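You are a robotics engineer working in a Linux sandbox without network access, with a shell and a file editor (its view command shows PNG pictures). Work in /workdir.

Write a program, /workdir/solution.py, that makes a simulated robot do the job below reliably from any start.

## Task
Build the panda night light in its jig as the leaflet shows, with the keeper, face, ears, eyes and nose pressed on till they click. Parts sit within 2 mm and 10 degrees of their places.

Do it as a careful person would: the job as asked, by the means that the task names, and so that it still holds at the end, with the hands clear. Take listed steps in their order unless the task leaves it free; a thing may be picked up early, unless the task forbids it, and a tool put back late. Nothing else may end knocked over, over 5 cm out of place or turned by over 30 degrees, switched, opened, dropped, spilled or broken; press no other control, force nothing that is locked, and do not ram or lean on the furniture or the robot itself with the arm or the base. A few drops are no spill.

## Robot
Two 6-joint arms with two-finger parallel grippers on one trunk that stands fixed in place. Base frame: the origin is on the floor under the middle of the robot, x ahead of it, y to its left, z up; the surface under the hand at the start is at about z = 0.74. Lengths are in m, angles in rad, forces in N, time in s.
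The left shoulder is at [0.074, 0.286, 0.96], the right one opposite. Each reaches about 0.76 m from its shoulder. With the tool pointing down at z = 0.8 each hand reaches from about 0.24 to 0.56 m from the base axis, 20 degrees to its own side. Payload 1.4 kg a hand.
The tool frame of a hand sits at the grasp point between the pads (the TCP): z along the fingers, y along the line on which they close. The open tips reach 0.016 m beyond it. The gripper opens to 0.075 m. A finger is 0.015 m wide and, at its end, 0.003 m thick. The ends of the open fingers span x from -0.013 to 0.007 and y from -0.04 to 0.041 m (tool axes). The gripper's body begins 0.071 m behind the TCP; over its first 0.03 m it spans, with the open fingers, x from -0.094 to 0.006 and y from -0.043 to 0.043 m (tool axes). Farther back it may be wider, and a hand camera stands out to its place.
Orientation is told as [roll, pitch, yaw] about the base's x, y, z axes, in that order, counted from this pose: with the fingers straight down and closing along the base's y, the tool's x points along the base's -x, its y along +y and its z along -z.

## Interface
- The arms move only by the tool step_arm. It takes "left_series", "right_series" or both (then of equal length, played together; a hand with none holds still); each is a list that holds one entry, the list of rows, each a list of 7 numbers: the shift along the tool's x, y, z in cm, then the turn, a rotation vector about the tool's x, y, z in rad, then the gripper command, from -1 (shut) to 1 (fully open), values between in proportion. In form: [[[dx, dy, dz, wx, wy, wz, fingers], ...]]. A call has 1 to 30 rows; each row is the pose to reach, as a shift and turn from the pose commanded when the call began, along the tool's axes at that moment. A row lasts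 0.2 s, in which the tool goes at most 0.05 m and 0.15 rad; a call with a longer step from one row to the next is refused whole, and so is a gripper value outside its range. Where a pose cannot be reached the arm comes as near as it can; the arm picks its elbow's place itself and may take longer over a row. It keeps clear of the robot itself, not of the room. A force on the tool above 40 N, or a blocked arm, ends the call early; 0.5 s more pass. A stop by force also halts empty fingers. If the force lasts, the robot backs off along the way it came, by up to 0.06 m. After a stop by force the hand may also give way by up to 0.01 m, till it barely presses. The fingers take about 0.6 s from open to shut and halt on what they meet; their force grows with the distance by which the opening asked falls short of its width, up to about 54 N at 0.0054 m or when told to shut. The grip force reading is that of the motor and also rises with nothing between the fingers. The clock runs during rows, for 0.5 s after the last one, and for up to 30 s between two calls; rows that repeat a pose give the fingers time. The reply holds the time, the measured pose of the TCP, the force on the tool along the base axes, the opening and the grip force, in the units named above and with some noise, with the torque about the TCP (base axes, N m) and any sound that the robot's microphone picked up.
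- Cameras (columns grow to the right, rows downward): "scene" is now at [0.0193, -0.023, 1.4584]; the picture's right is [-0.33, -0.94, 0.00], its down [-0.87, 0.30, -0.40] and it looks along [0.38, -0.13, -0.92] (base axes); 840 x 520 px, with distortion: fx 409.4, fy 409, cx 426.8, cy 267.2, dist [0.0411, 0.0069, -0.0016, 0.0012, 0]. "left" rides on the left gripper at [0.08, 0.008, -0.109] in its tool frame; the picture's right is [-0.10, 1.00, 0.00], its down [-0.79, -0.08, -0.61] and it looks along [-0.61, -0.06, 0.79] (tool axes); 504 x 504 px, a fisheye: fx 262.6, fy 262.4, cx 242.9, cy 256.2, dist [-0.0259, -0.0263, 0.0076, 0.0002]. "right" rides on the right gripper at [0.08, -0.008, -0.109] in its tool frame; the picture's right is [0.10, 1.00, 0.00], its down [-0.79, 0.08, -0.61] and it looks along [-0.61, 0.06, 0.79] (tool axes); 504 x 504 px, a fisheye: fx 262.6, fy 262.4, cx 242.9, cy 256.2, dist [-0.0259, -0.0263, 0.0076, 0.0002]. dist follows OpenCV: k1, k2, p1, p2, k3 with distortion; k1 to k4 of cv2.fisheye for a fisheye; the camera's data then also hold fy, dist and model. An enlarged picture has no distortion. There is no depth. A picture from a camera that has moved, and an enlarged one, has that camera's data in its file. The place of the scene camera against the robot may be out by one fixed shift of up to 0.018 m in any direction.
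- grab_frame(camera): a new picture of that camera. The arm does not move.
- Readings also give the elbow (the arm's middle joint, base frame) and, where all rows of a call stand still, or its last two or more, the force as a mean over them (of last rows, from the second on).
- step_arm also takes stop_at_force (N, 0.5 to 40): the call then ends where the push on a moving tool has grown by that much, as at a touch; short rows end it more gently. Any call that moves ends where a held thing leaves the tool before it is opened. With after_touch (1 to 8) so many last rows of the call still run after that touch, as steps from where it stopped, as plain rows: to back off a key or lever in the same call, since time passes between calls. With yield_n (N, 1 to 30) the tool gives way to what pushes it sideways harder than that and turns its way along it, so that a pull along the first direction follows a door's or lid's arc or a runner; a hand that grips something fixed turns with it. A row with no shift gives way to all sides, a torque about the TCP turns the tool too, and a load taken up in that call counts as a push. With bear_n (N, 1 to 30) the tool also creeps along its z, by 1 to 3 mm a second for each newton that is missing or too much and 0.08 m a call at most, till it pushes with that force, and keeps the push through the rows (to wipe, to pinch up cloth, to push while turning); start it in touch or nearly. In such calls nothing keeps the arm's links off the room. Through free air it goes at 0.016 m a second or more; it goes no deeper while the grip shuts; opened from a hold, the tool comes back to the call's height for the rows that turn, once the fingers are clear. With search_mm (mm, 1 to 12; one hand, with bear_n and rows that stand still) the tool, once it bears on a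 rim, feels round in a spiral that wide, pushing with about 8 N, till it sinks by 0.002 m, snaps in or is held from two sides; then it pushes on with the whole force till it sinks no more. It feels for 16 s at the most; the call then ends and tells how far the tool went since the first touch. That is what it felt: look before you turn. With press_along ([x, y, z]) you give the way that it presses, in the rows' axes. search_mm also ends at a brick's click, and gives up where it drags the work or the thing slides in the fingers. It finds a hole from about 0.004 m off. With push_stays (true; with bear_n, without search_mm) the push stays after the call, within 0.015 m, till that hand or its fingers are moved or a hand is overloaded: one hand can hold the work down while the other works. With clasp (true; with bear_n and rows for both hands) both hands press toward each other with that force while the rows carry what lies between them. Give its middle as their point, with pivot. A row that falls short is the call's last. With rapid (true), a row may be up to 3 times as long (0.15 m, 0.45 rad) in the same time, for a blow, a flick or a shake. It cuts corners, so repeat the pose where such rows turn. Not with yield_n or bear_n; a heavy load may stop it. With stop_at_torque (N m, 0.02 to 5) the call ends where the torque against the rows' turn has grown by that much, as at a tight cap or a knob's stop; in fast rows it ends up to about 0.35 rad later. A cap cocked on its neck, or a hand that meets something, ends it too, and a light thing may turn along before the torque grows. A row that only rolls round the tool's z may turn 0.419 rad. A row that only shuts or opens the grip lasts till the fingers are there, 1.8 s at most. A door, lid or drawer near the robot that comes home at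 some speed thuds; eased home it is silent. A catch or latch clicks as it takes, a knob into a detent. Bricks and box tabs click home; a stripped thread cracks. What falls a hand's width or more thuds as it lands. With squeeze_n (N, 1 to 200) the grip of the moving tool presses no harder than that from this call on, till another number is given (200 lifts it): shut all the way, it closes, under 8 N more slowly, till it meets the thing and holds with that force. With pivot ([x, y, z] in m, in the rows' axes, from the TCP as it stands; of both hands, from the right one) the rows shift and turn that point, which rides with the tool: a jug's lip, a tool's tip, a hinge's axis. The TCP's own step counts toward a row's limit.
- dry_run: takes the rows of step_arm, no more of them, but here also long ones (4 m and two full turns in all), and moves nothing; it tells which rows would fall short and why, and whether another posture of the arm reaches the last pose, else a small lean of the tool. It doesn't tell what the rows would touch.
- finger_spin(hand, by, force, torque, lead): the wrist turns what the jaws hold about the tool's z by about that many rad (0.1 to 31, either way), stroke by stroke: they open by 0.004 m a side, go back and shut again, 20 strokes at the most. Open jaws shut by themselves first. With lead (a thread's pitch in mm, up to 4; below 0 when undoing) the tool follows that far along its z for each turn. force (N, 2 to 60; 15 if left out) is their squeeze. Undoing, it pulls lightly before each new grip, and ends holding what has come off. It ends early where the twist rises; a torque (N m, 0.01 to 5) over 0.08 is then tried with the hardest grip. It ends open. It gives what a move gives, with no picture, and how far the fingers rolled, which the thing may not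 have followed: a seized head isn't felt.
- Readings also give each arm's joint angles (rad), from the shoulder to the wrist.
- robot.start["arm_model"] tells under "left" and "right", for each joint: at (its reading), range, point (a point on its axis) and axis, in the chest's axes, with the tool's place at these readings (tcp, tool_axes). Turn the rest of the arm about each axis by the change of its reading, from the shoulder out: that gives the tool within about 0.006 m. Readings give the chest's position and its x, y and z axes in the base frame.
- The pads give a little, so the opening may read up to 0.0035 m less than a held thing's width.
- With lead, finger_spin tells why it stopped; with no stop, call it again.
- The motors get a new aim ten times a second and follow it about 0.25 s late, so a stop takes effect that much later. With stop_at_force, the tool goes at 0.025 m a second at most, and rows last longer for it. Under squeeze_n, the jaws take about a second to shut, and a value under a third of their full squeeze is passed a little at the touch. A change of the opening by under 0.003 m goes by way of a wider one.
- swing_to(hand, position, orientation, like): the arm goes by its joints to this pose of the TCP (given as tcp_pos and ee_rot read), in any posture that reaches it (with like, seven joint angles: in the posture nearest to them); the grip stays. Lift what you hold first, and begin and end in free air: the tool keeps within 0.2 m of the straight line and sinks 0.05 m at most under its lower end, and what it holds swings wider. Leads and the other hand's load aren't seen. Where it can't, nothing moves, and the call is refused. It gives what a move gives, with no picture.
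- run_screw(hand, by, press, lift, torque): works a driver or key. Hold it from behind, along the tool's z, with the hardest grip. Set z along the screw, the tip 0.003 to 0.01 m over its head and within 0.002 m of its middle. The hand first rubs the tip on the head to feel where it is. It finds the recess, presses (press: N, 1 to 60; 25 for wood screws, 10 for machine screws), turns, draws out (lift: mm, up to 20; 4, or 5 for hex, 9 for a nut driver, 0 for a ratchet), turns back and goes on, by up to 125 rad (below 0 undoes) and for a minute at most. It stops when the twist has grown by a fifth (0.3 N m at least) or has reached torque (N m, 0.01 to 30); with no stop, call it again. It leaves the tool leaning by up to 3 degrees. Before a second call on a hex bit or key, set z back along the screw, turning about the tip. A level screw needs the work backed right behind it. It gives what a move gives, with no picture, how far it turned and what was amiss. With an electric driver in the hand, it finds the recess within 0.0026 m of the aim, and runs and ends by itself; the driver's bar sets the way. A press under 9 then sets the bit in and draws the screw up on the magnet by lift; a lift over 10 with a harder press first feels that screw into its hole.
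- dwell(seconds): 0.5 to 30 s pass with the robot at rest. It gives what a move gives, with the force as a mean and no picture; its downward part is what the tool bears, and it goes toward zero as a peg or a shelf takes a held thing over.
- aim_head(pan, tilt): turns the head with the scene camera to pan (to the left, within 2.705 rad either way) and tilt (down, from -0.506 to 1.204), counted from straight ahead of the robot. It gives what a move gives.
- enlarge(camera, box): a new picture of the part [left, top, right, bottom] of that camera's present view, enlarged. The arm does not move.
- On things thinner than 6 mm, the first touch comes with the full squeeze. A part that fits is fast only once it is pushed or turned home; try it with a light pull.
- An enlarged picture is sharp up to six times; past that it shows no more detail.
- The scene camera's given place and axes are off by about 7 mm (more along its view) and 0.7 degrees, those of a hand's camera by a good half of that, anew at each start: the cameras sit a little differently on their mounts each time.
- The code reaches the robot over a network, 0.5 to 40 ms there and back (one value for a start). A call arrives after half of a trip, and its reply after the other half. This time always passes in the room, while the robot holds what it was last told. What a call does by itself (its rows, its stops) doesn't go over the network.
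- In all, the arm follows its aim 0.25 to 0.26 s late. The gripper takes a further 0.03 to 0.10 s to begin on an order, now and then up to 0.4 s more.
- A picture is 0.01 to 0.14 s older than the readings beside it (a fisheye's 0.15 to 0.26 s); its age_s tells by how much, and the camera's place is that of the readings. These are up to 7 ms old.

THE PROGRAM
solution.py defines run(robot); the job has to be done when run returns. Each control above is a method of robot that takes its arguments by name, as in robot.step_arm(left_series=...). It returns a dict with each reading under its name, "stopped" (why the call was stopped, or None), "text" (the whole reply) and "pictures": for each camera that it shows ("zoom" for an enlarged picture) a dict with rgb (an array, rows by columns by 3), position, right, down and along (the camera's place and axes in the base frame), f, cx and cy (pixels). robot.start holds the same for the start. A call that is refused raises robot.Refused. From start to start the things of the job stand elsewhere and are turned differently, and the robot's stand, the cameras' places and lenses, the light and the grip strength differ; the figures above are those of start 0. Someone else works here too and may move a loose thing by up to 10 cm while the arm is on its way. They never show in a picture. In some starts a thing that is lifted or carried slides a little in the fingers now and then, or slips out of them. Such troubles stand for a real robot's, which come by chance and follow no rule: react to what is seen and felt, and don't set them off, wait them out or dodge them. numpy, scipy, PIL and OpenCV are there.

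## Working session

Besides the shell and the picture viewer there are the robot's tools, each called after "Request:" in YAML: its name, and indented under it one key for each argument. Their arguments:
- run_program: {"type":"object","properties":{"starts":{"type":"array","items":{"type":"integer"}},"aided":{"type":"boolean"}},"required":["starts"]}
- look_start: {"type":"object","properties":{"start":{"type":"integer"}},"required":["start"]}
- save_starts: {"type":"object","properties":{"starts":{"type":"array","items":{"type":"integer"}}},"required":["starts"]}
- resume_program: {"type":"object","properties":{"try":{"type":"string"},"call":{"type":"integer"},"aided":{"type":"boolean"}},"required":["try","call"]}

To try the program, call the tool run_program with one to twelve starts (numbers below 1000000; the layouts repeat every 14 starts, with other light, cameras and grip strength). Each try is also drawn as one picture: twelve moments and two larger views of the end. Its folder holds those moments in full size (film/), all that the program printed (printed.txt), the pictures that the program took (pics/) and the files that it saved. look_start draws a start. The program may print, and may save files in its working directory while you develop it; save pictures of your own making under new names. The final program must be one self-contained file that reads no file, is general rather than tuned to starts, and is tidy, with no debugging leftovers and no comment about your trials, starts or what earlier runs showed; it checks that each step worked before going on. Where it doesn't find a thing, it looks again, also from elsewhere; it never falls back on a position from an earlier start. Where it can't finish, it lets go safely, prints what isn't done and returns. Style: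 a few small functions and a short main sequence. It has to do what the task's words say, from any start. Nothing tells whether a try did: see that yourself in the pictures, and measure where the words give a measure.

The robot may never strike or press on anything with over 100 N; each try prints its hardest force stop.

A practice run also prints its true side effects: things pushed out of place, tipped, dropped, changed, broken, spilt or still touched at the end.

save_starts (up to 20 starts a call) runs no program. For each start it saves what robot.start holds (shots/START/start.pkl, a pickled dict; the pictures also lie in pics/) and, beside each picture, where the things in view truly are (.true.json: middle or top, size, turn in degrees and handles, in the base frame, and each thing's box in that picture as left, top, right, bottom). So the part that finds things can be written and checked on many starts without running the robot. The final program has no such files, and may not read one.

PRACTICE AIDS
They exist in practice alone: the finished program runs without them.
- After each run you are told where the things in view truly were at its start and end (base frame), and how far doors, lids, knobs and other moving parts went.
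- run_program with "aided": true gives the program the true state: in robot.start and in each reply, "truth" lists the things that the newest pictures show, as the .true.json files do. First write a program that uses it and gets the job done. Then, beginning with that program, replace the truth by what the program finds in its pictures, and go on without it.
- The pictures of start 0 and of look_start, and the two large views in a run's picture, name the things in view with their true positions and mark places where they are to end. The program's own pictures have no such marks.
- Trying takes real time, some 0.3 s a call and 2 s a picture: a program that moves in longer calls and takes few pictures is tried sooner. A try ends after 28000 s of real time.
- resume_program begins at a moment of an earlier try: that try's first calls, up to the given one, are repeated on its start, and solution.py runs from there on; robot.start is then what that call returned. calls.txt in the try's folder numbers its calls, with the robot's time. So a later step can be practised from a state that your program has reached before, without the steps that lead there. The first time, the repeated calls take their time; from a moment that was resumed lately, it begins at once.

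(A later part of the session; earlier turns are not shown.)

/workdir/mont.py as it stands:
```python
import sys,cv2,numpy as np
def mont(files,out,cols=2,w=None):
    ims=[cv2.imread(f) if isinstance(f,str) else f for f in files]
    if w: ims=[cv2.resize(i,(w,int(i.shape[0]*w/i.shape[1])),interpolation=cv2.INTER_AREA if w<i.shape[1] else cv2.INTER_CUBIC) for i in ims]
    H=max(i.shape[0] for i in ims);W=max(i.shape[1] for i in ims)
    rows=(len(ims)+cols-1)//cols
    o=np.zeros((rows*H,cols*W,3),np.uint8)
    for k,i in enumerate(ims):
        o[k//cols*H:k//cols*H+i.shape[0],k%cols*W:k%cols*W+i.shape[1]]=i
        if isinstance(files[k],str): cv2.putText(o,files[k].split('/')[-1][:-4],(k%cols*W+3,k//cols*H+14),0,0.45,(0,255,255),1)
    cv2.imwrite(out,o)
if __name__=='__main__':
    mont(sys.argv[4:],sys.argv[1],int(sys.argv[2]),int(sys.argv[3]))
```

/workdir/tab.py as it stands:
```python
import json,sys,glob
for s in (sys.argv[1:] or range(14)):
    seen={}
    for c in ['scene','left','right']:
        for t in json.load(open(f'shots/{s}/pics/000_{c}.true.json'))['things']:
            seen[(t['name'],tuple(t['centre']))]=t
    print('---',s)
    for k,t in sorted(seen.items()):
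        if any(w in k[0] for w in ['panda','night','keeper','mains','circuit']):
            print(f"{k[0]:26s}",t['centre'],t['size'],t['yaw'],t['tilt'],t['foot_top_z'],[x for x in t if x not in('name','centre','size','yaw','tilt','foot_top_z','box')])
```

```bash
cd /workdir; python3 tab.py 14 15 29; ls runs/006_start1 runs/006_start1/pics; python3 - <<'E'
import pickle,numpy as np
np.set_printoptions(precision=1,suppress=True,linewidth=200)
L=pickle.load(open('runs/006_start1/log.pkl','rb'))
p0=np.array([440,0,860.])
for i,(t,a,r) in enumerate(L):
    if t.startswith('ax') and i%2: continue
    print(t,r['time'],np.array(r['left_tcp_pos'])*1e3-p0,np.array(r['left_ee_rot'])*1e3,np.delete(np.array(r['left_joint angles']),2)*1e3,r['left_contact_force'])
E
```

```text
--- 14
black panda ear            [0.179, -0.32, 0.748] [0.022, 0.022, 0.017] 116.0 180 [0.74, 0.757] []
black panda ear            [0.384, 0.089, 0.761] [0.022, 0.022, 0.017] -133.0 0 [0.752, 0.769] []
flat mains blade           [0.345, 0.041, 0.766] [0.006, 0.01, 0.027] -90.0 0 [0.753, 0.78] []
flat mains blade           [0.345, 0.079, 0.766] [0.006, 0.01, 0.027] -90.0 0 [0.753, 0.78] []
green circuit board        [0.265, 0.075, 0.766] [0.06, 0.043, 0.012] -90.0 0 [0.76, 0.772] []
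night light back shell     [0.341, -0.055, 0.783] [0.085, 0.071, 0.021] -90.0 0 [0.772, 0.793] []
night light work board     [0.3, -0.055, 0.759] [0.44, 0.2, 0.038] -90.0 0 [0.74, 0.778] []
orange pin keeper          [0.249, -0.008, 0.758] [0.026, 0.017, 0.012] -142.0 0 [0.752, 0.764] []
panda eye                  [0.23, -0.054, 0.759] [0.016, 0.016, 0.014] 138.0 0 [0.752, 0.766] []
panda eye                  [0.248, -0.108, 0.759] [0.016, 0.016, 0.014] -79.0 0 [0.752, 0.766] []
pink panda nose            [0.179, -0.052, 0.747] [0.012, 0.012, 0.014] -41.0 0 [0.74, 0.754] []
white panda face           [0.384, -0.246, 0.76] [0.076, 0.06, 0.016] -127.0 2 [0.751, 0.769] []
--- 15
black panda ear            [0.312, -0.189, 0.761] [0.022, 0.022, 0.017] -39.0 0 [0.752, 0.769] []
black panda ear            [0.379, -0.14, 0.763] [0.022, 0.022, 0.017] -80.0 0 [0.754, 0.771] []
flat mains blade           [0.445, 0.091, 0.766] [0.006, 0.01, 0.027] -90.0 0 [0.753, 0.78] []
flat mains blade           [0.445, 0.129, 0.766] [0.006, 0.01, 0.027] -90.0 0 [0.753, 0.78] []
green circuit board        [0.365, 0.125, 0.766] [0.06, 0.043, 0.012] -90.0 0 [0.76, 0.772] []
night light back shell     [0.441, -0.005, 0.783] [0.085, 0.071, 0.021] -90.0 0 [0.772, 0.793] []
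night light work board     [0.4, -0.005, 0.759] [0.44, 0.2, 0.038] -90.0 0 [0.74, 0.778] []
orange pin keeper          [0.516, 0.048, 0.748] [0.026, 0.017, 0.012] 101.0 90 [0.74, 0.757] []
panda eye                  [0.48, 0.134, 0.759] [0.016, 0.016, 0.014] -35.0 0 [0.752, 0.766] []
panda eye                  [0.51, -0.053, 0.747] [0.016, 0.016, 0.014] 32.0 0 [0.74, 0.754] []
pink panda nose            [0.277, 0.01, 0.747] [0.012, 0.012, 0.014] -59.0 180 [0.74, 0.754] []
white panda face           [0.461, -0.187, 0.76] [0.076, 0.06, 0.016] 165.0 0 [0.752, 0.768] []
--- 29
black panda ear            [0.312, -0.189, 0.761] [0.022, 0.022, 0.017] -39.0 0 [0.752, 0.769] []
black panda ear            [0.379, -0.14, 0.763] [0.022, 0.022, 0.017] -80.0 0 [0.754, 0.771] []
flat mains blade           [0.445, 0.091, 0.766] [0.006, 0.01, 0.027] -90.0 0 [0.753, 0.78] []
flat mains blade           [0.445, 0.129, 0.766] [0.006, 0.01, 0.027] -90.0 0 [0.753, 0.78] []
green circuit board        [0.365, 0.125, 0.766] [0.06, 0.043, 0.012] -90.0 0 [0.76, 0.772] []
orange pin keeper          [0.516, 0.048, 0.748] [0.026, 0.017, 0.012] 101.0 90 [0.74, 0.757] []
panda eye                  [0.48, 0.134, 0.759] [0.016, 0.016, 0.014] -35.0 0 [0.752, 0.766] []
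panda eye                  [0.51, -0.053, 0.747] [0.016, 0.016, 0.014] 32.0 0 [0.74, 0.754] []
pink panda nose            [0.277, 0.009, 0.747] [0.012, 0.012, 0.014] -59.0 180 [0.74, 0.754] []
white panda face           [0.461, -0.187, 0.76] [0.076, 0.06, 0.016] 165.0 0 [0.752, 0.768] []
runs/006_start1:
calls.txt
film
film.png
log.pkl
pics
printed.txt
solution.py

runs/006_start1/pics:
000_left.json
000_left.png
000_right.json
000_right.png
000_scene.json
000_scene.png
185_right.json
185_right.png
186_scene.json
186_scene.png
188_right.json
188_right.png
189_left.json
189_left.png
190_scene.json
190_scene.png
swing 2.6 [ 0.1  2.9 -0.2] [ -7. -12. -12.] [ 613. 1211.  412. 1506. 1571.  600.] [-4.2, 3.1, -1.4]
dwell 3.6 [0.4 2.5 5.4] [-10. -17.  -9.] [ 613. 1211.  387. 1524. 1571.  602.] [-4.2, 3.4, -0.1]
dwell 4.7 [0.4 2.5 5.4] [-10. -17.  -9.] [ 613. 1211.  386. 1524. 1571.  602.] [-4.5, 2.4, 0.8]
dwell 6.2 [0.4 2.4 5.4] [-10. -17. -10.] [ 613. 1211.  386. 1524. 1571.  602.] [-4.4, 2.6, -0.1]
dwell 8.7 [0.4 2.2 5.4] [-12. -17. -10.] [ 613. 1211.  386. 1524. 1571.  602.] [-3.5, 3.9, -0.4]
dwell 13.2 [0.2 1.8 5.3] [-12. -17. -10.] [ 613. 1213.  384. 1524. 1571.  604.] [-4.1, 2.9, 0.4]
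dwell 21.7 [0.3 1.4 5.2] [-12. -19. -11.] [ 614. 1213.  380. 1524. 1571.  604.] [-2.9, 2.2, 0.8]
ax0 23.9 [-3.6  3.9 -2.2] [ 4.  3. -7.] [ 614. 1216.  410. 1520. 1571.  607.] [4.6, -2.0, -0.2]
ax0 25.3 [ -6.6   5.7 -12.6] [14. 19. -5.] [ 614. 1206.  476. 1484. 1571.  609.] [5.9, -4.2, -0.4]
ax0 26.9 [ -8.1   5.9 -13.2] [14. 19. -3.] [ 616. 1185.  520. 1461. 1571.  613.] [6.9, -4.6, -0.2]
ax0 28.3 [ -9.4   5.3 -12.9] [12. 18. -3.] [ 618. 1168.  553. 1443. 1571.  616.] [7.6, -4.7, -1.2]
ax0 29.8 [-12.7   6.1 -12.6] [16. 21. -3.] [ 621. 1141.  604. 1422. 1571.  618.] [7.7, -4.0, 0.4]
ax0 31.2 [-14.1   5.7 -13. ] [14. 19. -3.] [ 623. 1127.  632. 1407. 1571.  620.] [7.8, -4.9, -0.7]
ax0 32.6 [-14.1   5.7 -13. ] [14. 19. -3.] [ 623. 1127.  632. 1407. 1571.  620.] [2.0, 0.3, -1.7]
ax0 34.1 [-11.1   4.   -8.2] [ 5.  5. -3.] [ 623. 1127.  611. 1410. 1571.  620.] [-2.5, 1.6, -2.1]
ax0 35.5 [-9.2  3.  -2.1] [-2. -3. -4.] [ 621. 1127.  583. 1428. 1571.  620.] [-5.4, 2.8, -1.7]
ax0 37.0 [-4.6  0.7  6.3] [-15. -23.  -2.] [ 620. 1131.  539. 1445. 1571.  618.] [-7.2, 5.5, -0.5]
ax0 38.5 [-2.4 -0.2  6.9] [-15. -24.   0.] [ 620. 1159.  483. 1470. 1571.  618.] [-6.8, 4.2, -0.8]
ax0 39.9 [-1.6 -0.6  6.4] [-14. -21.   0.] [ 618. 1189.  428. 1501. 1571.  618.] [-6.4, 3.2, -0.4]
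ax0 41.3 [-0.8 -0.8  6.1] [-14. -19.   0.] [ 618. 1216.  372. 1529. 1571.  618.] [-4.4, 2.9, 0.4]
ax0 42.7 [ 0.5 -1.2  6.1] [-14. -21.   0.] [ 618. 1230.  346. 1539. 1571.  618.] [-4.0, 3.1, 1.2]
ax0 44.2 [ 0.1 -0.7  6.1] [-14. -19.   1.] [ 618. 1230.  344. 1543. 1571.  618.] [-3.9, 2.0, 0.0]
ax0 45.6 [-0.5  1.7 -3.4] [-3. -5.  5.] [ 613. 1230.  384. 1520. 1571.  618.] [-0.3, -0.6, -0.2]
ax0 47.1 [ 4.1 -0.4  5.8] [-21. -30.   5.] [ 611. 1230.  344. 1531. 1571.  618.] [-4.1, 2.0, 0.9]
ax0 48.6 [4.3 1.  5.2] [-19. -26.   7.] [ 609. 1236.  335. 1538. 1571.  614.] [-4.2, 1.6, -0.4]
ax0 50.1 [ 1.3  3.2 -3. ] [-5. -7.  7.] [ 609. 1237.  370. 1525. 1571.  616.] [2.1, -2.3, 0.5]
ax0 51.5 [ -2.2   5.2 -14.8] [10. 13.  7.] [ 609. 1232.  433. 1496. 1571.  616.] [4.3, -4.9, -0.5]
ax0 53.0 [ -4.6   5.9 -15.2] [11. 16.  5.] [ 611. 1201.  497. 1463. 1571.  616.] [7.3, -4.2, 0.2]
ax0 54.4 [ -5.8   6.5 -14.2] [ 9. 12.  4.] [ 611. 1176.  541. 1442. 1571.  616.] [6.8, -4.8, 0.6]
ax0 55.8 [ -7.7   7.1 -14.1] [10. 14.  3.] [ 613. 1155.  579. 1424. 1571.  616.] [7.2, -5.7, -0.3]
ax0 57.2 [ -8.5   7.1 -14.3] [ 9. 12.  2.] [ 614. 1141.  609. 1407. 1571.  616.] [8.4, -5.3, 0.0]
ax1 58.7 [ -9.2   8.4 -14.3] [ 9. 12.  4.] [ 613. 1129.  630. 1398. 1571.  616.] [7.4, -5.6, 0.4]
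ax1 60.1 [ -9.3   8.9 -14.3] [ 7. 10.  4.] [ 611. 1122.  648. 1386. 1571.  616.] [7.2, -4.8, -0.2]
ax1 61.5 [ -9.6  10.4 -14.1] [ 7. 10.  5.] [ 609. 1112.  667. 1377. 1571.  614.] [7.7, -5.5, -0.5]
ax1 63.0 [-11.   11.7 -14.4] [ 9. 12.  7.] [ 609. 1098.  693. 1365. 1571.  614.] [7.4, -5.2, 0.0]
ax1 64.4 [-11.2  13.  -14.6] [ 9. 14.  5.] [ 607. 1091.  709. 1358. 1571.  613.] [7.8, -5.3, 0.3]
ax1 65.8 [-11.4  14.5 -14. ] [ 7. 11.  6.] [ 604. 1079.  730. 1347. 1571.  611.] [7.4, -6.7, 0.5]
ax1 67.2 [-11.3  14.7 -13.8] [ 7. 11.  6.] [ 604. 1077.  730. 1347. 1571.  609.] [3.3, -1.9, -1.5]
ax1 68.7 [ -9.8  13.5 -12. ] [4. 5. 5.] [ 606. 1077.  721. 1349. 1571.  609.] [-2.7, 1.8, -2.7]
ax1 70.1 [-9.3 12.  -9.9] [-2.  0.  3.] [ 606. 1077.  712. 1351. 1571.  611.] [-4.3, 2.0, -2.3]
ax1 71.5 [-7.2  9.6 -4.4] [ -9. -10.   2.] [ 609. 1077.  688. 1361. 1571.  611.] [-5.5, 4.1, -0.2]
ax1 73.0 [-6.8  8.6 -1.3] [-10. -16.   1.] [ 609. 1077.  675. 1370. 1571.  611.] [-4.2, 3.2, -1.5]
ax1 74.4 [-5.   6.9  3.3] [-17. -24.   2.] [ 609. 1077.  656. 1379. 1571.  611.] [-6.6, 5.5, -0.4]
ax1 75.8 [-3.9  3.9  4.1] [-21. -28.  -2.] [ 614. 1094.  620. 1393. 1571.  613.] [-8.1, 5.6, -1.2]
ax1 77.5 [-4.9  1.8  4.5] [-19. -26.  -2.] [ 618. 1103.  602. 1403. 1571.  616.] [-7.6, 5.6, -1.6]
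ax1 78.9 [-4.9 -0.4  5.1] [-21. -28.  -2.] [ 621. 1114.  578. 1415. 1571.  620.] [-8.2, 6.4, -1.2]
ax1 80.3 [-3.8 -2.5  5.6] [-21. -30.  -2.] [ 625. 1136.  532. 1436. 1571.  623.] [-6.9, 5.1, -1.2]
ax1 81.8 [-4.  -4.5  4.3] [-21. -28.  -2.] [ 627. 1148.  513. 1445. 1571.  625.] [-6.8, 4.9, -1.5]
ax1 83.2 [-4.4 -5.7  4.6] [-21. -28.  -2.] [ 630. 1161.  489. 1459. 1571.  628.] [-6.3, 4.4, -1.3]
ax1 84.6 [-5. -6.  5.] [-19. -26.  -2.] [ 630. 1161.  487. 1461. 1571.  628.] [-5.7, 4.0, -0.8]
ax1 86.0 [-7.3 -3.9 -1.5] [ -9. -12.  -2.] [ 630. 1162.  511. 1454. 1571.  628.] [5.0, -2.8, 0.2]
ax1 87.5 [-9.8 -1.  -9.7] [ 2.  3. -2.] [ 628. 1162.  548. 1436. 1571.  628.] [5.2, -4.4, 0.8]
ax1 88.9 [ -9.9   0.2 -12.7] [5. 7. 0.] [ 627. 1161.  562. 1428. 1571.  627.] [6.8, -4.2, 0.5]
ax1 90.4 [-10.7   1.2 -15. ] [ 7. 11.  2.] [ 625. 1155.  583. 1417. 1571.  627.] [6.8, -6.2, -0.5]
ax1 91.9 [-12.2   2.9 -14.6] [ 9. 11.  2.] [ 625. 1134.  623. 1398. 1571.  627.] [6.6, -6.0, 0.3]
ax2 93.3 [-11.4   2.7 -14.2] [5. 9. 2.] [ 625. 1133.  627. 1393. 1571.  627.] [5.8, -4.7, -0.5]
ax2 94.7 [-11.7   2.9 -17. ] [7. 9. 2.] [ 625. 1131.  637. 1384. 1571.  627.] [5.7, -4.3, 0.0]
ax2 96.2 [-11.6   3.  -20.5] [ 7. 11.  3.] [ 623. 1131.  653. 1370. 1571.  627.] [7.2, -5.3, -0.6]
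ax2 97.6 [-11.3   2.7 -20.6] [5. 7. 3.] [ 623. 1131.  653. 1367. 1571.  627.] [6.2, -4.7, 0.5]
ax2 99.0 [-11.7   3.2 -23.8] [ 7. 11.  4.] [ 623. 1131.  667. 1358. 1571.  627.] [7.8, -6.3, 0.2]
ax2 100.4 [-11.5   3.1 -25.8] [ 7. 10.  3.] [ 623. 1129.  675. 1347. 1571.  627.] [6.0, -4.8, -0.5]
ax2 101.9 [-11.6   3.4 -24.9] [7. 9. 3.] [ 623. 1127.  679. 1347. 1571.  627.] [7.6, -6.6, 0.7]
ax2 103.4 [-11.8   3.7 -24.3] [ 7. 10.  3.] [ 623. 1126.  679. 1351. 1571.  627.] [-0.6, -0.5, -1.4]
ax2 104.8 [-12.    3.9 -24. ] [ 9. 10.  3.] [ 623. 1126.  679. 1353. 1571.  627.] [0.2, -0.4, -1.8]
ax2 106.3 [-11.6   3.7 -20. ] [7. 9. 4.] [ 623. 1124.  663. 1365. 1571.  627.] [-1.6, 0.7, -2.4]
ax2 107.7 [-12.3   4.5 -19.7] [ 9. 12.  3.] [ 623. 1124.  663. 1370. 1571.  627.] [-1.3, 1.2, -1.8]
ax2 109.1 [-11.7   4.1 -16.4] [7. 9. 4.] [ 621. 1124.  651. 1379. 1571.  627.] [-1.3, 1.5, -1.4]
ax2 110.7 [-12.2   4.6 -15. ] [ 9. 12.  3.] [ 621. 1124.  646. 1386. 1571.  627.] [-2.6, 1.5, -1.1]
ax2 112.2 [-11.9   4.7 -12.2] [ 7. 11.  4.] [ 621. 1122.  637. 1395. 1571.  627.] [-2.5, 1.6, -2.0]
ax2 113.6 [-10.3   3.6  -6.5] [2. 2. 4.] [ 621. 1122.  611. 1410. 1571.  625.] [-2.0, 0.4, -1.5]
ax2 115.0 [-11.    3.6  -5.9] [3. 3. 4.] [ 621. 1122.  611. 1414. 1571.  627.] [-2.3, 1.2, -2.2]
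ax2 116.7 [-10.8   3.9  -2.8] [2. 3. 4.] [ 621. 1122.  599. 1424. 1571.  625.] [0.0, 0.6, -0.7]
ax2 118.1 [-9.6  3.1  2.2] [-3. -4.  5.] [ 621. 1122.  578. 1438. 1571.  625.] [-0.5, -1.0, -0.9]
ax2 119.5 [-9.4  3.   2.2] [-3. -5.  5.] [ 621. 1122.  578. 1436. 1571.  625.] [1.5, -0.9, 0.7]
ax2 121.0 [-9.2  2.9  2.2] [-3. -5.  5.] [ 621. 1122.  578. 1436. 1571.  625.] [3.8, -2.8, 0.1]
ax2 122.5 [-9.1  3.3  0.6] [-3. -5.  5.] [ 621. 1122.  583. 1431. 1571.  625.] [4.8, -4.9, 1.0]
ax2 123.9 [-10.1   3.5  -3.8] [0. 0. 5.] [ 621. 1122.  602. 1417. 1571.  625.] [5.9, -5.0, 0.7]
ax2 125.5 [-10.1   3.6  -6.7] [2. 2. 5.] [ 621. 1122.  616. 1407. 1571.  625.] [5.0, -3.7, 0.8]
ax2 127.0 [-9.4  3.  -7.2] [-2. -2.  5.] [ 621. 1122.  616. 1403. 1571.  625.] [4.2, -3.8, -0.3]
dwell 128.0 [-9.4  3.  -7.2] [-2. -2.  5.] [ 621. 1122.  616. 1403. 1571.  625.] [5.4, -4.2, 1.0]
dwell 129.0 [-9.5  3.1 -7.2] [-2. -2.  5.] [ 621. 1121.  616. 1403. 1571.  625.] [5.9, -3.5, 0.1]
dwell 130.5 [-9.5  3.1 -7.2] [-2. -2.  5.] [ 621. 1121.  616. 1403. 1571.  625.] [4.9, -4.2, 0.1]
dwell 133.0 [-9.5  3.2 -7.1] [-2. -2.  5.] [ 621. 1121.  616. 1403. 1571.  625.] [5.0, -3.5, 0.6]
dwell 137.6 [-9.5  3.4 -7.1] [-2.  0.  5.] [ 620. 1121.  618. 1401. 1571.  625.] [4.8, -3.7, -0.6]
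dwell 146.1 [-9.5  3.8 -7. ] [0. 0. 5.] [ 620. 1119.  620. 1401. 1571.  625.] [4.2, -3.5, 0.6]
```

```bash
cd /workdir; P=runs/006_start1/pics; python3 mont.py m.png 3 0 $P/185_right.png $P/188_right.png $P/189_left.png; python3 mont.py m2.png 2 0 $P/186_scene.png $P/190_scene.png; python3 mont.py m.png 1 0 m.png m2.png; cat runs/006_start1/calls.txt | sed -n '1,20p;160,170p'
```

```text
1 1.2 s swing_to
2 2.6 s swing_to
3 3.6 s dwell
4 4.7 s dwell
5 6.2 s dwell
6 8.7 s dwell
7 13.2 s dwell
8 21.7 s dwell
9 22.9 s step_arm
10 23.9 s step_arm
11 24.6 s step_arm
12 25.3 s step_arm
13 26.2 s step_arm
14 26.9 s step_arm
15 27.6 s step_arm
16 28.3 s step_arm
17 29.1 s step_arm
18 29.8 s step_arm
19 30.5 s step_arm
20 31.2 s step_arm
160 148.2 s swing_to
161 148.2 s grab_frame
162 148.2 s grab_frame
163 149.4 s swing_to
164 149.4 s grab_frame
165 149.4 s grab_frame
166 149.5 s grab_frame
```

View /workdir/m.png

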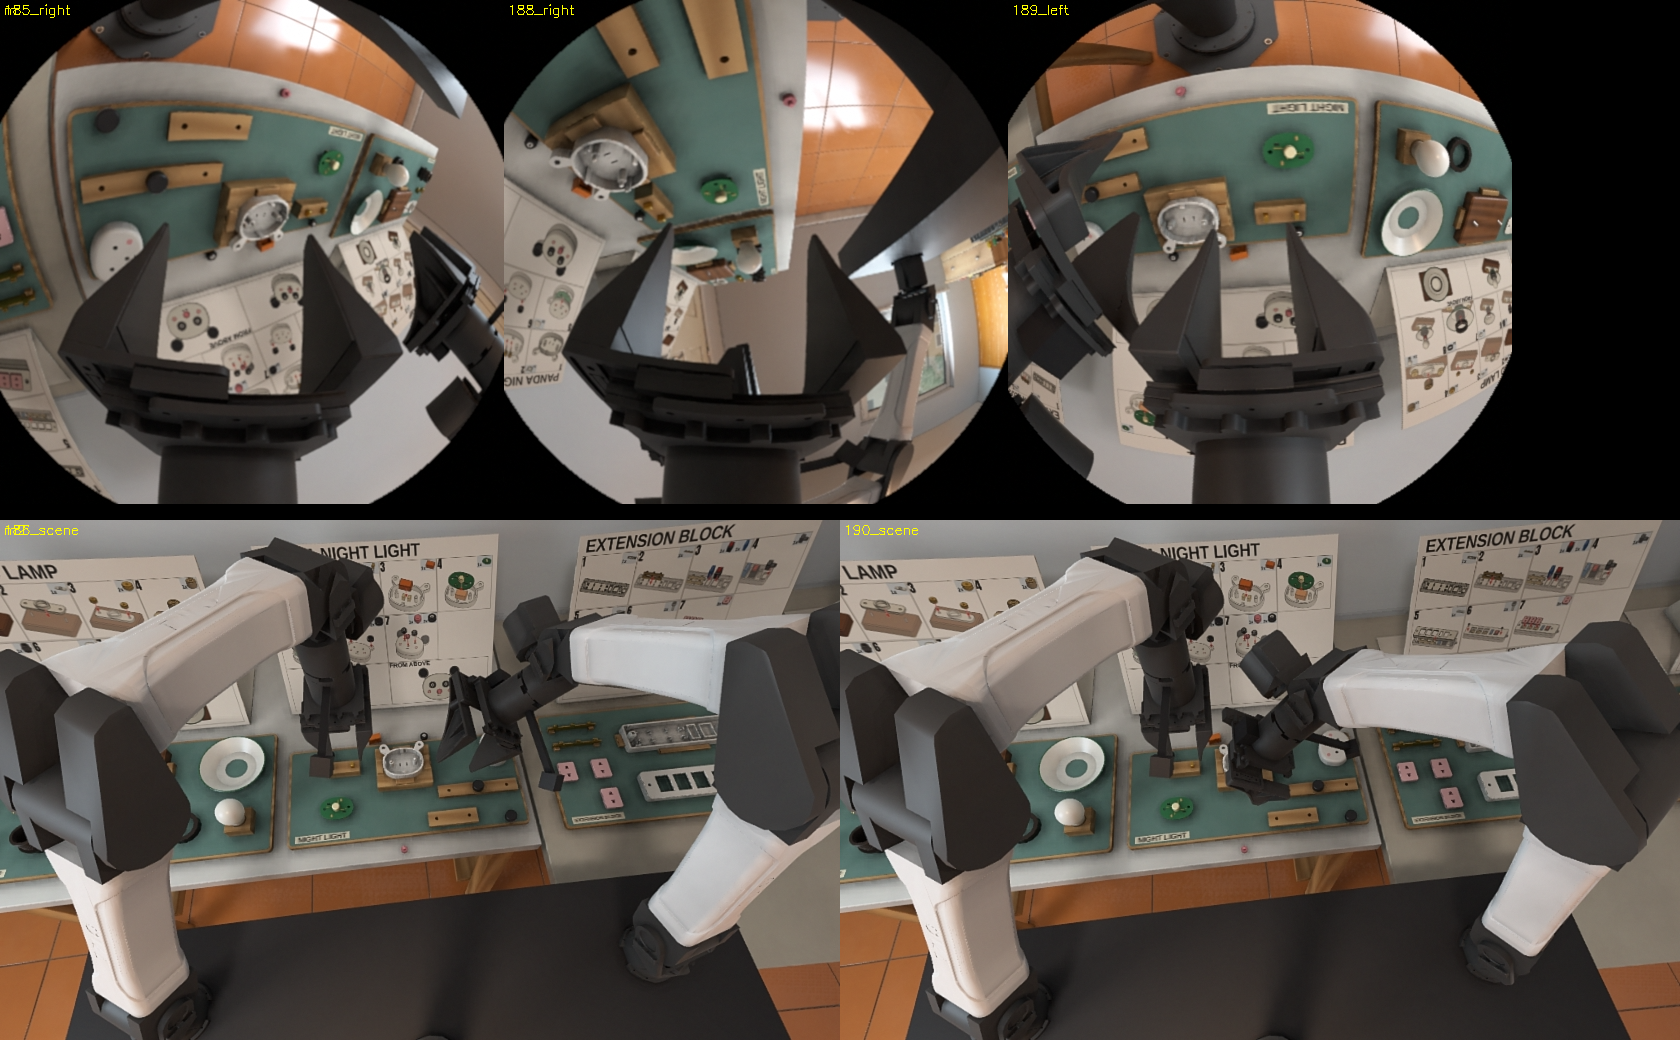

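```bash
cd /workdir; cat > kin.py <<'E'
import numpy as np, pickle, cv2
from scipy.spatial.transform import Rotation as Rot
DOWN = np.diag([-1., 1., -1.])
def pose(p=(0,0,0), R=np.eye(3)):
    T=np.eye(4); T[:3,:3]=R; T[:3,3]=p; return T
def rot(v): return cv2.Rodrigues(np.asarray(v,float))[0]
def rotvec(R): return Rot.from_matrix(R).as_rotvec()
def inv(T): return np.linalg.inv(T)
def diff(A,B): return np.r_[A[:3,3]-B[:3,3], rotvec(A[:3,:3]@B[:3,:3].T)]
class Kin:
    def __init__(s,start,side):
        m=start['arm_model'][side]; k=[0,1,3,4,5,6]; s.side=side
        chest=np.array(start['chest position'])
        s.at,s.range,s.point,s.axis=(np.array(m[n])[k] for n in('at','range','point','axis'))
        s.point=s.point+chest; s.axis/=np.linalg.norm(s.axis,axis=1)[:,None]
        s.tool=pose(m['tcp']+chest,Rot.from_matrix(np.array(m['tool_axes']).T).as_matrix())
    def fk(s,q):
        T=np.eye(4); P=[];A=[]
        for p,a,d in zip(s.point,s.axis,q-s.at):
            P.append(T[:3,:3]@p+T[:3,3]);A.append(T[:3,:3]@a)
            R=rot(a*d); T=T@pose(p-R@p,R)
        T=T@s.tool; A=np.array(A)
        return T,np.vstack([np.cross(A,T[:3,3]-np.array(P)).T,A.T])
    def ik(s,T,q):
        q=np.array(q,float)
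        for i in range(40):
            F,J=s.fk(q); e=diff(T,F)
            if np.abs(e).max()<1e-6: return q
            d=np.linalg.solve(J.T@J+1e-6*np.eye(6),J.T@e); q=np.clip(q+d*min(1,0.4/np.abs(d).max()),*s.range.T)
        return None
    def read(s,r):
        T=pose(r[s.side+'_tcp_pos'],Rot.from_euler('xyz',r[s.side+'_ee_rot']).as_matrix()@DOWN)
        q=np.delete(r[s.side+'_joint angles'],2)
        F,J=s.fk(q); e=diff(T,F); w=np.r_[[1/0.00006]*3,[1/0.0005]*3]
        d=np.linalg.lstsq(np.vstack([J*w[:,None],np.eye(6)/0.0005]),np.r_[e*w,np.zeros(6)],rcond=None)[0]
        return T,q+d,e
def slim(r): return {a:b for a,b in r.items() if a not in('pictures',)}
E
cat > exp.py <<'E'
LOG=[]
def run(robot):
    K=Kin(robot.start,'left')
    robot.swing_to(hand='right',position=[0.25,-0.35,1.0],orientation=[0,0,0])
    r=robot.swing_to(hand='left',position=[0.40,0.06,0.86],orientation=[0,0,0]); r=robot.dwell(seconds=0.5)
    C=pose([0.40,0.06,0.86],DOWN); q0=K.ik(C,K.read(r)[1])
    LOG.append((-1,q0,slim(r)))
    for j,d in ((1,0.004),(2,0.004),(0,0.004),(3,0.003),(4,0.003),(5,0.004)):
        q=q0.copy()
        for sg,n in ((1,12),(-1,24),(1,12)):
            for i in range(n):
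                q[j]+=sg*d; N=K.fk(q)[0]; D=inv(C)@N; C=N
                row=[*(D[:3,3]*100),*rotvec(D[:3,:3]),1]
                r=robot.step_arm(left_series=[[row,row]]); LOG.append((j,q.copy(),slim(r)))
    pickle.dump((slim(robot.start),LOG),open('log.pkl','wb'))
E
cat kin.py exp.py > solution.py
```

```text
(no output)
```

Request:
run_program:
  starts: [1]
  aided: true

```text
start 1: the program ran to its end; ended at 268 s after 291 calls; force stops 0; side effects: none; picture: runs/007_start1/film.png
truly, at the start (base frame, m): green circuit board middle [0.365, 0.125, 0.766], turned -90.0 degrees; flat mains blade middle [0.445, 0.129, 0.766], turned -90.0 degrees; flat mains blade middle [0.445, 0.091, 0.766], turned -90.0 degrees; orange pin keeper middle [0.516, 0.048, 0.748], turned 101.0 degrees; white panda face middle [0.461, -0.187, 0.76], turned 165.0 degrees; black panda ear middle [0.312, -0.189, 0.761], turned -39.0 degrees; black panda ear middle [0.379, -0.14, 0.763], turned -80.0 degrees; panda eye middle [0.48, 0.134, 0.759], turned -35.0 degrees; panda eye middle [0.51, -0.053, 0.747], turned 32.0 degrees; pink panda nose middle [0.277, 0.01, 0.747], turned -59.0 degrees; round white bulb middle [0.357, 0.295, 0.791], turned -90.0 degrees; night light back shell middle [0.441, -0.005, 0.783], turned -90.0 degrees; night light work board middle [0.4, -0.005, 0.759], turned -90.0 degrees; pink outlet face middle [0.39, -0.315, 0.758], turned -90.0 degrees; pink outlet face middle [0.327, -0.38, 0.758], turned -90.0 degrees; enamel lamp shade middle [0.475, 0.315, 0.763], turned -90.0 degrees
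truly, at the end (base frame, m): green circuit board middle [0.365, 0.125, 0.766], turned -90.0 degrees; flat mains blade middle [0.445, 0.129, 0.766], turned -90.0 degrees; orange pin keeper middle [0.516, 0.048, 0.748], turned 101.0 degrees; white panda face middle [0.461, -0.187, 0.76], turned 165.0 degrees; black panda ear middle [0.312, -0.189, 0.761], turned -39.0 degrees; black panda ear middle [0.379, -0.14, 0.763], turned -80.0 degrees; panda eye middle [0.48, 0.134, 0.759], turned -35.0 degrees; panda eye middle [0.51, -0.053, 0.747], turned 32.0 degrees; pink panda nose middle [0.277, 0.01, 0.747], turned -59.0 degrees; night light back shell middle [0.441, -0.005, 0.783], turned -90.0 degrees; night light work board middle [0.4, -0.005, 0.759], turned -90.0 degrees; round white bulb middle [0.357, 0.295, 0.791], turned -90.0 degrees; pink outlet face middle [0.327, -0.38, 0.758], turned -90.0 degrees; pink outlet face middle [0.39, -0.38, 0.758], turned -90.0 degrees; pink outlet face middle [0.39, -0.315, 0.758], turned -90.0 degrees; enamel lamp shade middle [0.475, 0.315, 0.763], turned -90.0 degrees
```

```bash
cd /workdir; cat > plot.py <<'E'
import cv2,numpy as np
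def plot(series,size=(560,300),title=''):
    W,H=size; im=np.full((H,W,3),255,np.uint8)
    xs=np.concatenate([s[0] for s in series]); ys=np.concatenate([s[1] for s in series])
    x0,x1,y0,y1=xs.min(),xs.max(),ys.min(),ys.max(); y1+=1e-9
    cols=[(0,0,220),(0,150,0),(220,0,0),(0,160,200),(200,0,200),(0,0,0),(150,150,0)]
    f=lambda x,y:np.c_[40+(x-x0)/(x1-x0)*(W-50),H-20-(y-y0)/(y1-y0)*(H-40)].round().astype(np.int32)
    for k,(x,y) in enumerate(series):
        P=f(np.array(x),np.array(y)); cv2.polylines(im,[P],False,cols[k%7],1,cv2.LINE_AA)
        for p in P: cv2.circle(im,tuple(map(int,p)),2,cols[k%7],-1)
    cv2.putText(im,f'{title} y {y0:.1f}..{y1:.1f}  x {x0:.1f}..{x1:.1f}',(5,14),0,0.45,(0,0,0),1)
    return im
E
cat > an.py <<'E'
from kin import *; from plot import plot; from mont import mont
import glob
np.set_printoptions(precision=1,suppress=True,linewidth=200)
S,L=pickle.load(open(sorted(glob.glob('runs/*/log.pkl'))[-1],'rb')); K=Kin(S,'left')
q0=L[0][1]; Q=np.array([K.read(l[2])[1] for l in L])-q0; C=np.array([l[1] for l in L])-q0; E=np.array([K.read(l[2])[2] for l in L])
print(q0,E.mean(0)*1e3,E.std(0)*1e3)
n=np.arange(len(L))
mont([plot([(n,C[:,j]*1e3),(n,Q[:,j]*1e3)],(840,260),f'j{j}') for j in range(6)],'m.png',2)
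print(np.diff([l[2]['time'] for l in L]))
E
python3 an.py
```

```text
[0.6 0.8 1.2 1.1 1.6 0.6] [ 0.1 -0.  -0.1 -0.3 -0.  -0.1] [0.3 0.3 0.3 0.9 1.1 0.9]
[1.  0.9 0.9 0.9 0.9 1.  1.  0.9 1.  0.9 0.9 0.9 0.9 1.  0.9 0.9 0.9 0.9 0.9 1.  0.9 0.9 0.9 0.9 0.9 0.9 1.  0.9 0.9 0.9 0.9 0.9 0.9 1.  0.9 0.9 0.9 0.9 0.9 0.9 1.  0.9 0.9 0.9 0.9 0.9 1.  0.9 0.9
 0.9 0.9 0.9 1.  0.9 0.9 0.9 0.9 0.9 0.9 1.  0.9 1.1 0.9 0.9 0.9 0.9 1.  0.9 0.9 0.9 0.9 0.9 1.  0.9 0.9 0.9 0.9 0.9 0.9 0.9 1.  0.9 0.9 0.9 0.9 0.9 1.  0.9 0.9 0.9 0.9 0.9 1.  0.9 0.9 0.9 0.9 0.9
 0.9 1.  0.9 0.9 0.9 0.9 0.9 0.9 1.  0.9 0.9 0.9 0.9 0.9 0.9 1.  0.9 0.9 0.9 0.9 0.9 1.  0.9 0.9 0.9 0.9 0.9 1.  0.9 0.9 0.9 0.9 0.9 0.9 1.  0.9 0.9 0.9 0.9 0.9 0.9 1.  0.9 0.9 0.9 0.9 0.9 0.9 1.
 0.9 0.9 0.9 0.9 0.9 1.  0.9 0.9 0.9 0.9 0.9 1.  0.9 0.9 0.9 0.9 0.9 0.9 1.  1.  0.9 1.  0.9 0.9 0.9 1.  0.9 0.9 0.9 0.9 1.  1.  0.9 0.9 0.9 0.9 0.9 0.9 1.  0.9 0.9 0.9 0.9 0.9 0.9 1.  0.9 0.9 0.9
 0.9 0.9 1.  0.9 0.9 0.9 0.9 0.9 1.  0.9 0.9 0.9 0.9 0.9 0.9 0.9 1.  0.9 0.9 0.9 1.  0.9 1.  0.9 0.9 0.9 0.9 0.9 0.9 1.  0.9 1.1 0.9 0.9 0.9 1.  0.9 0.9 0.9 0.9 0.9 0.9 1.  0.9 0.9 0.9 0.9 0.9 0.9
 1.  0.9 0.9 0.9 0.9 0.9 0.9 1.  0.9 0.9 0.9 0.9 0.9 1.  0.9 0.9 0.9 0.9 0.9 1.  0.9 0.9 0.9 0.9 0.9 0.9 1.  0.9 0.9 0.9 0.9 0.9 0.9 1.  0.9 0.9 0.9 0.9 0.9 1.  0.9 0.9 0.9]
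```

View /workdir/m.png

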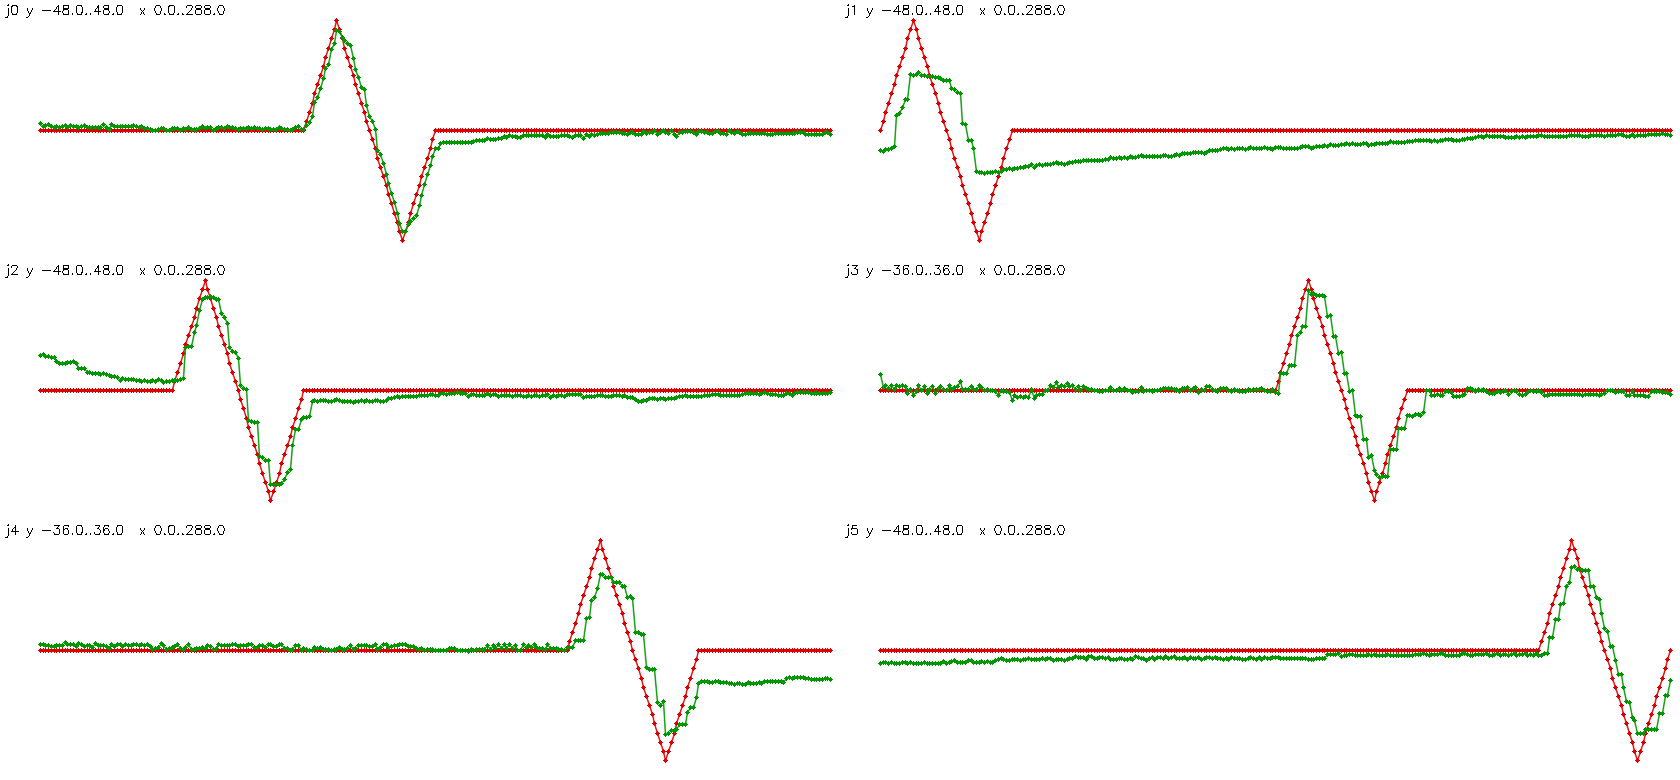

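```bash
cd /workdir; cat > an2.py <<'E'
exec(open('an.py').read().split('n=np')[0])
np.set_printoptions(precision=3)
tau=np.array([K.fk(K.read(l[2])[1])[1].T@np.r_[l[2]['left_contact_force'],l[2]['left_ft_torque']] for l in L])
for j in range(6):
    x=C[:,j]-Q[:,j]; A=np.c_[x,np.ones(len(x))]; s=np.linalg.lstsq(A,tau[:,j],rcond=None)[0]; print(j,s,(tau[:,j]-A@s).std())
print(K.fk(q0)[1])
print(np.round(Q[:50,1]*1e3,1)); print(np.round(Q[48:98,2]*1e3,1))
E
python3 an2.py
cat > exp.py <<'E'
LOG=[]
def run(robot):
    K=Kin(robot.start,'left'); rng=np.random.default_rng(0)
    robot.swing_to(hand='right',position=[0.25,-0.35,1.0],orientation=[0,0,0])
    r=robot.swing_to(hand='left',position=[0.40,0.06,0.86],orientation=[0,0,0])
    C=pose([0.40,0.06,0.86],DOWN); q0=K.ik(C,K.read(r)[1])
    def play(qs):
        nonlocal C
        rows=[]
        for q in qs:
            N=K.fk(q)[0]; D=inv(C)@N; rows.append([*(D[:3,3]*100),*rotvec(D[:3,:3]),1])
        C=N
        return robot.step_arm(left_series=[rows])
    d=np.array([.005,.024,.009,.005,.011,.009]); s=np.array([1,1,1,-1,1,1]); amp=np.array([.012,.03,.025,.03,.03,.02])
    for name,n,k,rec in (('fast',1,1,0),('mid',3,1,0),('slow',6,1,0),('midsmall',3,0.5,0),('midrec',3,1,1),('midbig',3,2,0)):
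        for t in range(7):
            q=q0+rng.normal(0,0.004,6)
            a=q-s*(d+amp*k); b=q+s*d
            r=play([a,a]+[a+(b-a)*(i+1)/n for i in range(n)]+[b]+[b,q]*rec)
            LOG.append((name,q.copy(),slim(r)))
    for name,n in (('dither',12),):
        for t in range(7):
            q=q0+rng.normal(0,0.004,6)
            r=play([q+(-1)**i*s*d*(2.5-2*i/n) for i in range(n)]+[q])
            LOG.append((name,q.copy(),slim(r)))
    pickle.dump((slim(robot.start),LOG),open('log.pkl','wb'))
E
cat kin.py exp.py > solution.py
```

```text
[0.6 0.8 1.2 1.1 1.6 0.6] [ 0.1 -0.  -0.1 -0.3 -0.  -0.1] [0.3 0.3 0.3 0.9 1.1 0.9]
0 [-18.388   0.002] 0.21490694791481058
1 [-5.321  0.081] 0.4138544870145063
2 [-64.703   0.297] 0.5724016439868828
3 [-31.77   0.26] 0.4965950796553891
4 [-5.074  0.017] 0.08936704730085225
5 [-4.281 -0.029] 0.06187421199108231
[[-0.24  -0.085 -0.244 -0.204  0.088 -0.   ]
 [-0.34   0.053  0.153  0.127  0.141 -0.044]
 [-0.    -0.396 -0.21   0.037 -0.023  0.   ]
 [ 0.     0.53   0.53   0.53   0.848  0.   ]
 [ 0.     0.848  0.848  0.848 -0.53   0.   ]
 [-1.     0.    -0.    -0.    -0.     1.   ]]
[ -8.7  -9.2  -8.4  -8.2  -7.9  -7.1   6.7   7.2  10.2  13.4  13.4  24.3  24.1  24.5  25.3  24.2  24.   23.6  23.5  23.6  23.1  22.9  22.8  21.9  21.7  21.9  18.3  18.   16.6  16.3   3.2   2.5  -4.2
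  -4.6  -7.7 -18.1 -18.1 -18.4 -18.6 -18.2 -18.4 -18.3 -18.  -18.4 -17.8 -17.2 -17.1 -16.8 -17.1 -16.7]
[  4.5   4.3   4.3   4.6   5.2  18.8  19.3  19.1  25.2  28.3  34.9  39.6  40.6  40.4  40.9  40.6  39.7  39.8  33.5  32.   29.2  18.8  16.9  16.4  14.1   2.2   0.7   0.3 -13.3 -13.3 -13.9 -13.9 -29.
 -29.1 -30.3 -30.4 -41.1 -40.8 -40.9 -41.1 -40.4 -38.7 -35.8 -34.3 -24.2 -16.9 -16.8 -12.6 -11.6 -11.7]
```

Request:
run_program:
  starts: [1,15]
  aided: true

```text
start 1: the program crashed; ended at 69 s after 39 calls; force stops 0; side effects: none; picture: runs/008_start1/film.png
truly, at the start (base frame, m): green circuit board middle [0.365, 0.125, 0.766], turned -90.0 degrees; flat mains blade middle [0.445, 0.129, 0.766], turned -90.0 degrees; flat mains blade middle [0.445, 0.091, 0.766], turned -90.0 degrees; orange pin keeper middle [0.516, 0.048, 0.748], turned 101.0 degrees; white panda face middle [0.461, -0.187, 0.76], turned 165.0 degrees; black panda ear middle [0.312, -0.189, 0.761], turned -39.0 degrees; black panda ear middle [0.379, -0.14, 0.763], turned -80.0 degrees; panda eye middle [0.48, 0.134, 0.759], turned -35.0 degrees; panda eye middle [0.51, -0.053, 0.747], turned 32.0 degrees; pink panda nose middle [0.277, 0.01, 0.747], turned -59.0 degrees; round white bulb middle [0.357, 0.295, 0.791], turned -90.0 degrees; night light back shell middle [0.441, -0.005, 0.783], turned -90.0 degrees; night light work board middle [0.4, -0.005, 0.759], turned -90.0 degrees; pink outlet face middle [0.39, -0.315, 0.758], turned -90.0 degrees; pink outlet face middle [0.327, -0.38, 0.758], turned -90.0 degrees; enamel lamp shade middle [0.475, 0.315, 0.763], turned -90.0 degrees
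truly, at the end (base frame, m): green circuit board middle [0.365, 0.125, 0.766], turned -90.0 degrees; flat mains blade middle [0.445, 0.129, 0.766], turned -90.0 degrees; orange pin keeper middle [0.516, 0.048, 0.748], turned 101.0 degrees; white panda face middle [0.461, -0.187, 0.76], turned 165.0 degrees; black panda ear middle [0.312, -0.189, 0.761], turned -39.0 degrees; black panda ear middle [0.379, -0.14, 0.763], turned -80.0 degrees; panda eye middle [0.48, 0.134, 0.759], turned -35.0 degrees; panda eye middle [0.51, -0.053, 0.747], turned 32.0 degrees; pink panda nose middle [0.277, 0.01, 0.747], turned -59.0 degrees; night light back shell middle [0.441, -0.005, 0.783], turned -90.0 degrees; night light work board middle [0.4, -0.005, 0.759], turned -90.0 degrees; round white bulb middle [0.357, 0.295, 0.791], turned -90.0 degrees; pink outlet face middle [0.327, -0.38, 0.758], turned -90.0 degrees; pink outlet face middle [0.39, -0.38, 0.758], turned -90.0 degrees; enamel lamp shade middle [0.475, 0.315, 0.763], turned -90.0 degrees; pink outlet face middle [0.39, -0.315, 0.758], turned -90.0 degrees
Traceback (most recent call last):
  File "solution.py", line 56, in run
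    r=play([a,a]+[a+(b-a)*(i+1)/n for i in range(n)]+[b]+[b,q]*rec)
  File "solution.py", line 50, in play
    return robot.step_arm(left_series=[rows])
           ~~~~~~~~~~~~~~^^^^^^^^^^^^^^^^^^^^
Refused: row 1 steps farther than a row can; nothing moved

start 15: the program crashed; ended at 69 s after 39 calls; force stops 0; side effects: none; picture: runs/008_start15/film.png
truly, at the start (base frame, m): green circuit board middle [0.365, 0.125, 0.766], turned -90.0 degrees; flat mains blade middle [0.445, 0.129, 0.766], turned -90.0 degrees; flat mains blade middle [0.445, 0.091, 0.766], turned -90.0 degrees; orange pin keeper middle [0.516, 0.048, 0.748], turned 101.0 degrees; white panda face middle [0.461, -0.187, 0.76], turned 165.0 degrees; black panda ear middle [0.312, -0.189, 0.761], turned -39.0 degrees; black panda ear middle [0.379, -0.14, 0.763], turned -80.0 degrees; panda eye middle [0.48, 0.134, 0.759], turned -35.0 degrees; panda eye middle [0.51, -0.053, 0.747], turned 32.0 degrees; pink panda nose middle [0.277, 0.01, 0.747], turned -59.0 degrees; black shade ring middle [0.36, 0.395, 0.758], turned -90.0 degrees; round white bulb middle [0.357, 0.295, 0.791], turned -90.0 degrees; night light back shell middle [0.441, -0.005, 0.783], turned -90.0 degrees; night light work board middle [0.4, -0.005, 0.759], turned -90.0 degrees; shaded lamp work board middle [0.425, 0.51, 0.757], turned -90.0 degrees; lamp plinth middle [0.475, 0.51, 0.769], turned -90.0 degrees
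truly, at the end (base frame, m): green circuit board middle [0.365, 0.125, 0.766], turned -90.0 degrees; flat mains blade middle [0.445, 0.091, 0.766], turned -90.0 degrees; orange pin keeper middle [0.516, 0.048, 0.748], turned 101.0 degrees; white panda face middle [0.461, -0.187, 0.76], turned 165.0 degrees; black panda ear middle [0.312, -0.189, 0.761], turned -39.0 degrees; black panda ear middle [0.379, -0.14, 0.763], turned -80.0 degrees; panda eye middle [0.48, 0.134, 0.759], turned -35.0 degrees; panda eye middle [0.51, -0.053, 0.747], turned 32.0 degrees; pink panda nose middle [0.277, 0.01, 0.747], turned -59.0 degrees; night light back shell middle [0.441, -0.005, 0.783], turned -90.0 degrees; night light work board middle [0.4, -0.005, 0.759], turned -90.0 degrees; round white bulb middle [0.357, 0.295, 0.791], turned -90.0 degrees; pink outlet face middle [0.327, -0.38, 0.758], turned -90.0 degrees; enamel lamp shade middle [0.475, 0.315, 0.763], turned -90.0 degrees; pink outlet face middle [0.39, -0.38, 0.758], turned -90.0 degrees; pink outlet face middle [0.39, -0.315, 0.758], turned -90.0 degrees
Traceback (most recent call last):
  File "solution.py", line 56, in run
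    r=play([a,a]+[a+(b-a)*(i+1)/n for i in range(n)]+[b]+[b,q]*rec)
  File "solution.py", line 50, in play
    return robot.step_arm(left_series=[rows])
           ~~~~~~~~~~~~~~^^^^^^^^^^^^^^^^^^^^
Refused: row 1 steps farther than a row can; nothing moved
```

```bash
cd /workdir; cat > an.py <<'E'
from kin import *
import glob
np.set_printoptions(precision=1,suppress=True,linewidth=200)
for f in sorted(glob.glob('runs/*/log.pkl'))[-2:]:
  S,L=pickle.load(open(f,'rb')); K=Kin(S,'left'); print(f)
  for name in dict.fromkeys(l[0] for l in L):
    E=np.array([K.read(l[2])[1]-l[1] for l in L if l[0]==name])*1e3
    P=np.array([np.array(l[2]['left_tcp_pos'])-K.fk(l[1])[0][:3,3] for l in L if l[0]==name])*1e3
    print(f'{name:9s}',E.mean(0),E.std(0),'pos',P.mean(0),np.round(P.std(0),2).tolist())
E
python3 an.py
```

```text
Traceback (most recent call last):
  File "/workdir/an.py", line 5, in <module>
    S,L=pickle.load(open(f,'rb')); K=Kin(S,'left'); print(f)
    ^^^
ValueError: too many values to unpack (expected 2)
```

```bash
cd /workdir; sed -i "s/,('midbig',3,2,0)//; s/for t in range(7)/for t in range(6)/" exp.py; sed -i 's/    pickle.dump((slim(robot.start),LOG).*//; s/^def run(robot):/def main(robot):/' exp.py; cat > tail.py <<'E'

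def run(robot):
    try: main(robot)
    finally: pickle.dump((slim(robot.start),LOG),open('log.pkl','wb'))
E
cat kin.py exp.py tail.py > solution.py; sed -i 's/\[-2:\]/[-1:]/' an.py
```

```text
(no output)
```

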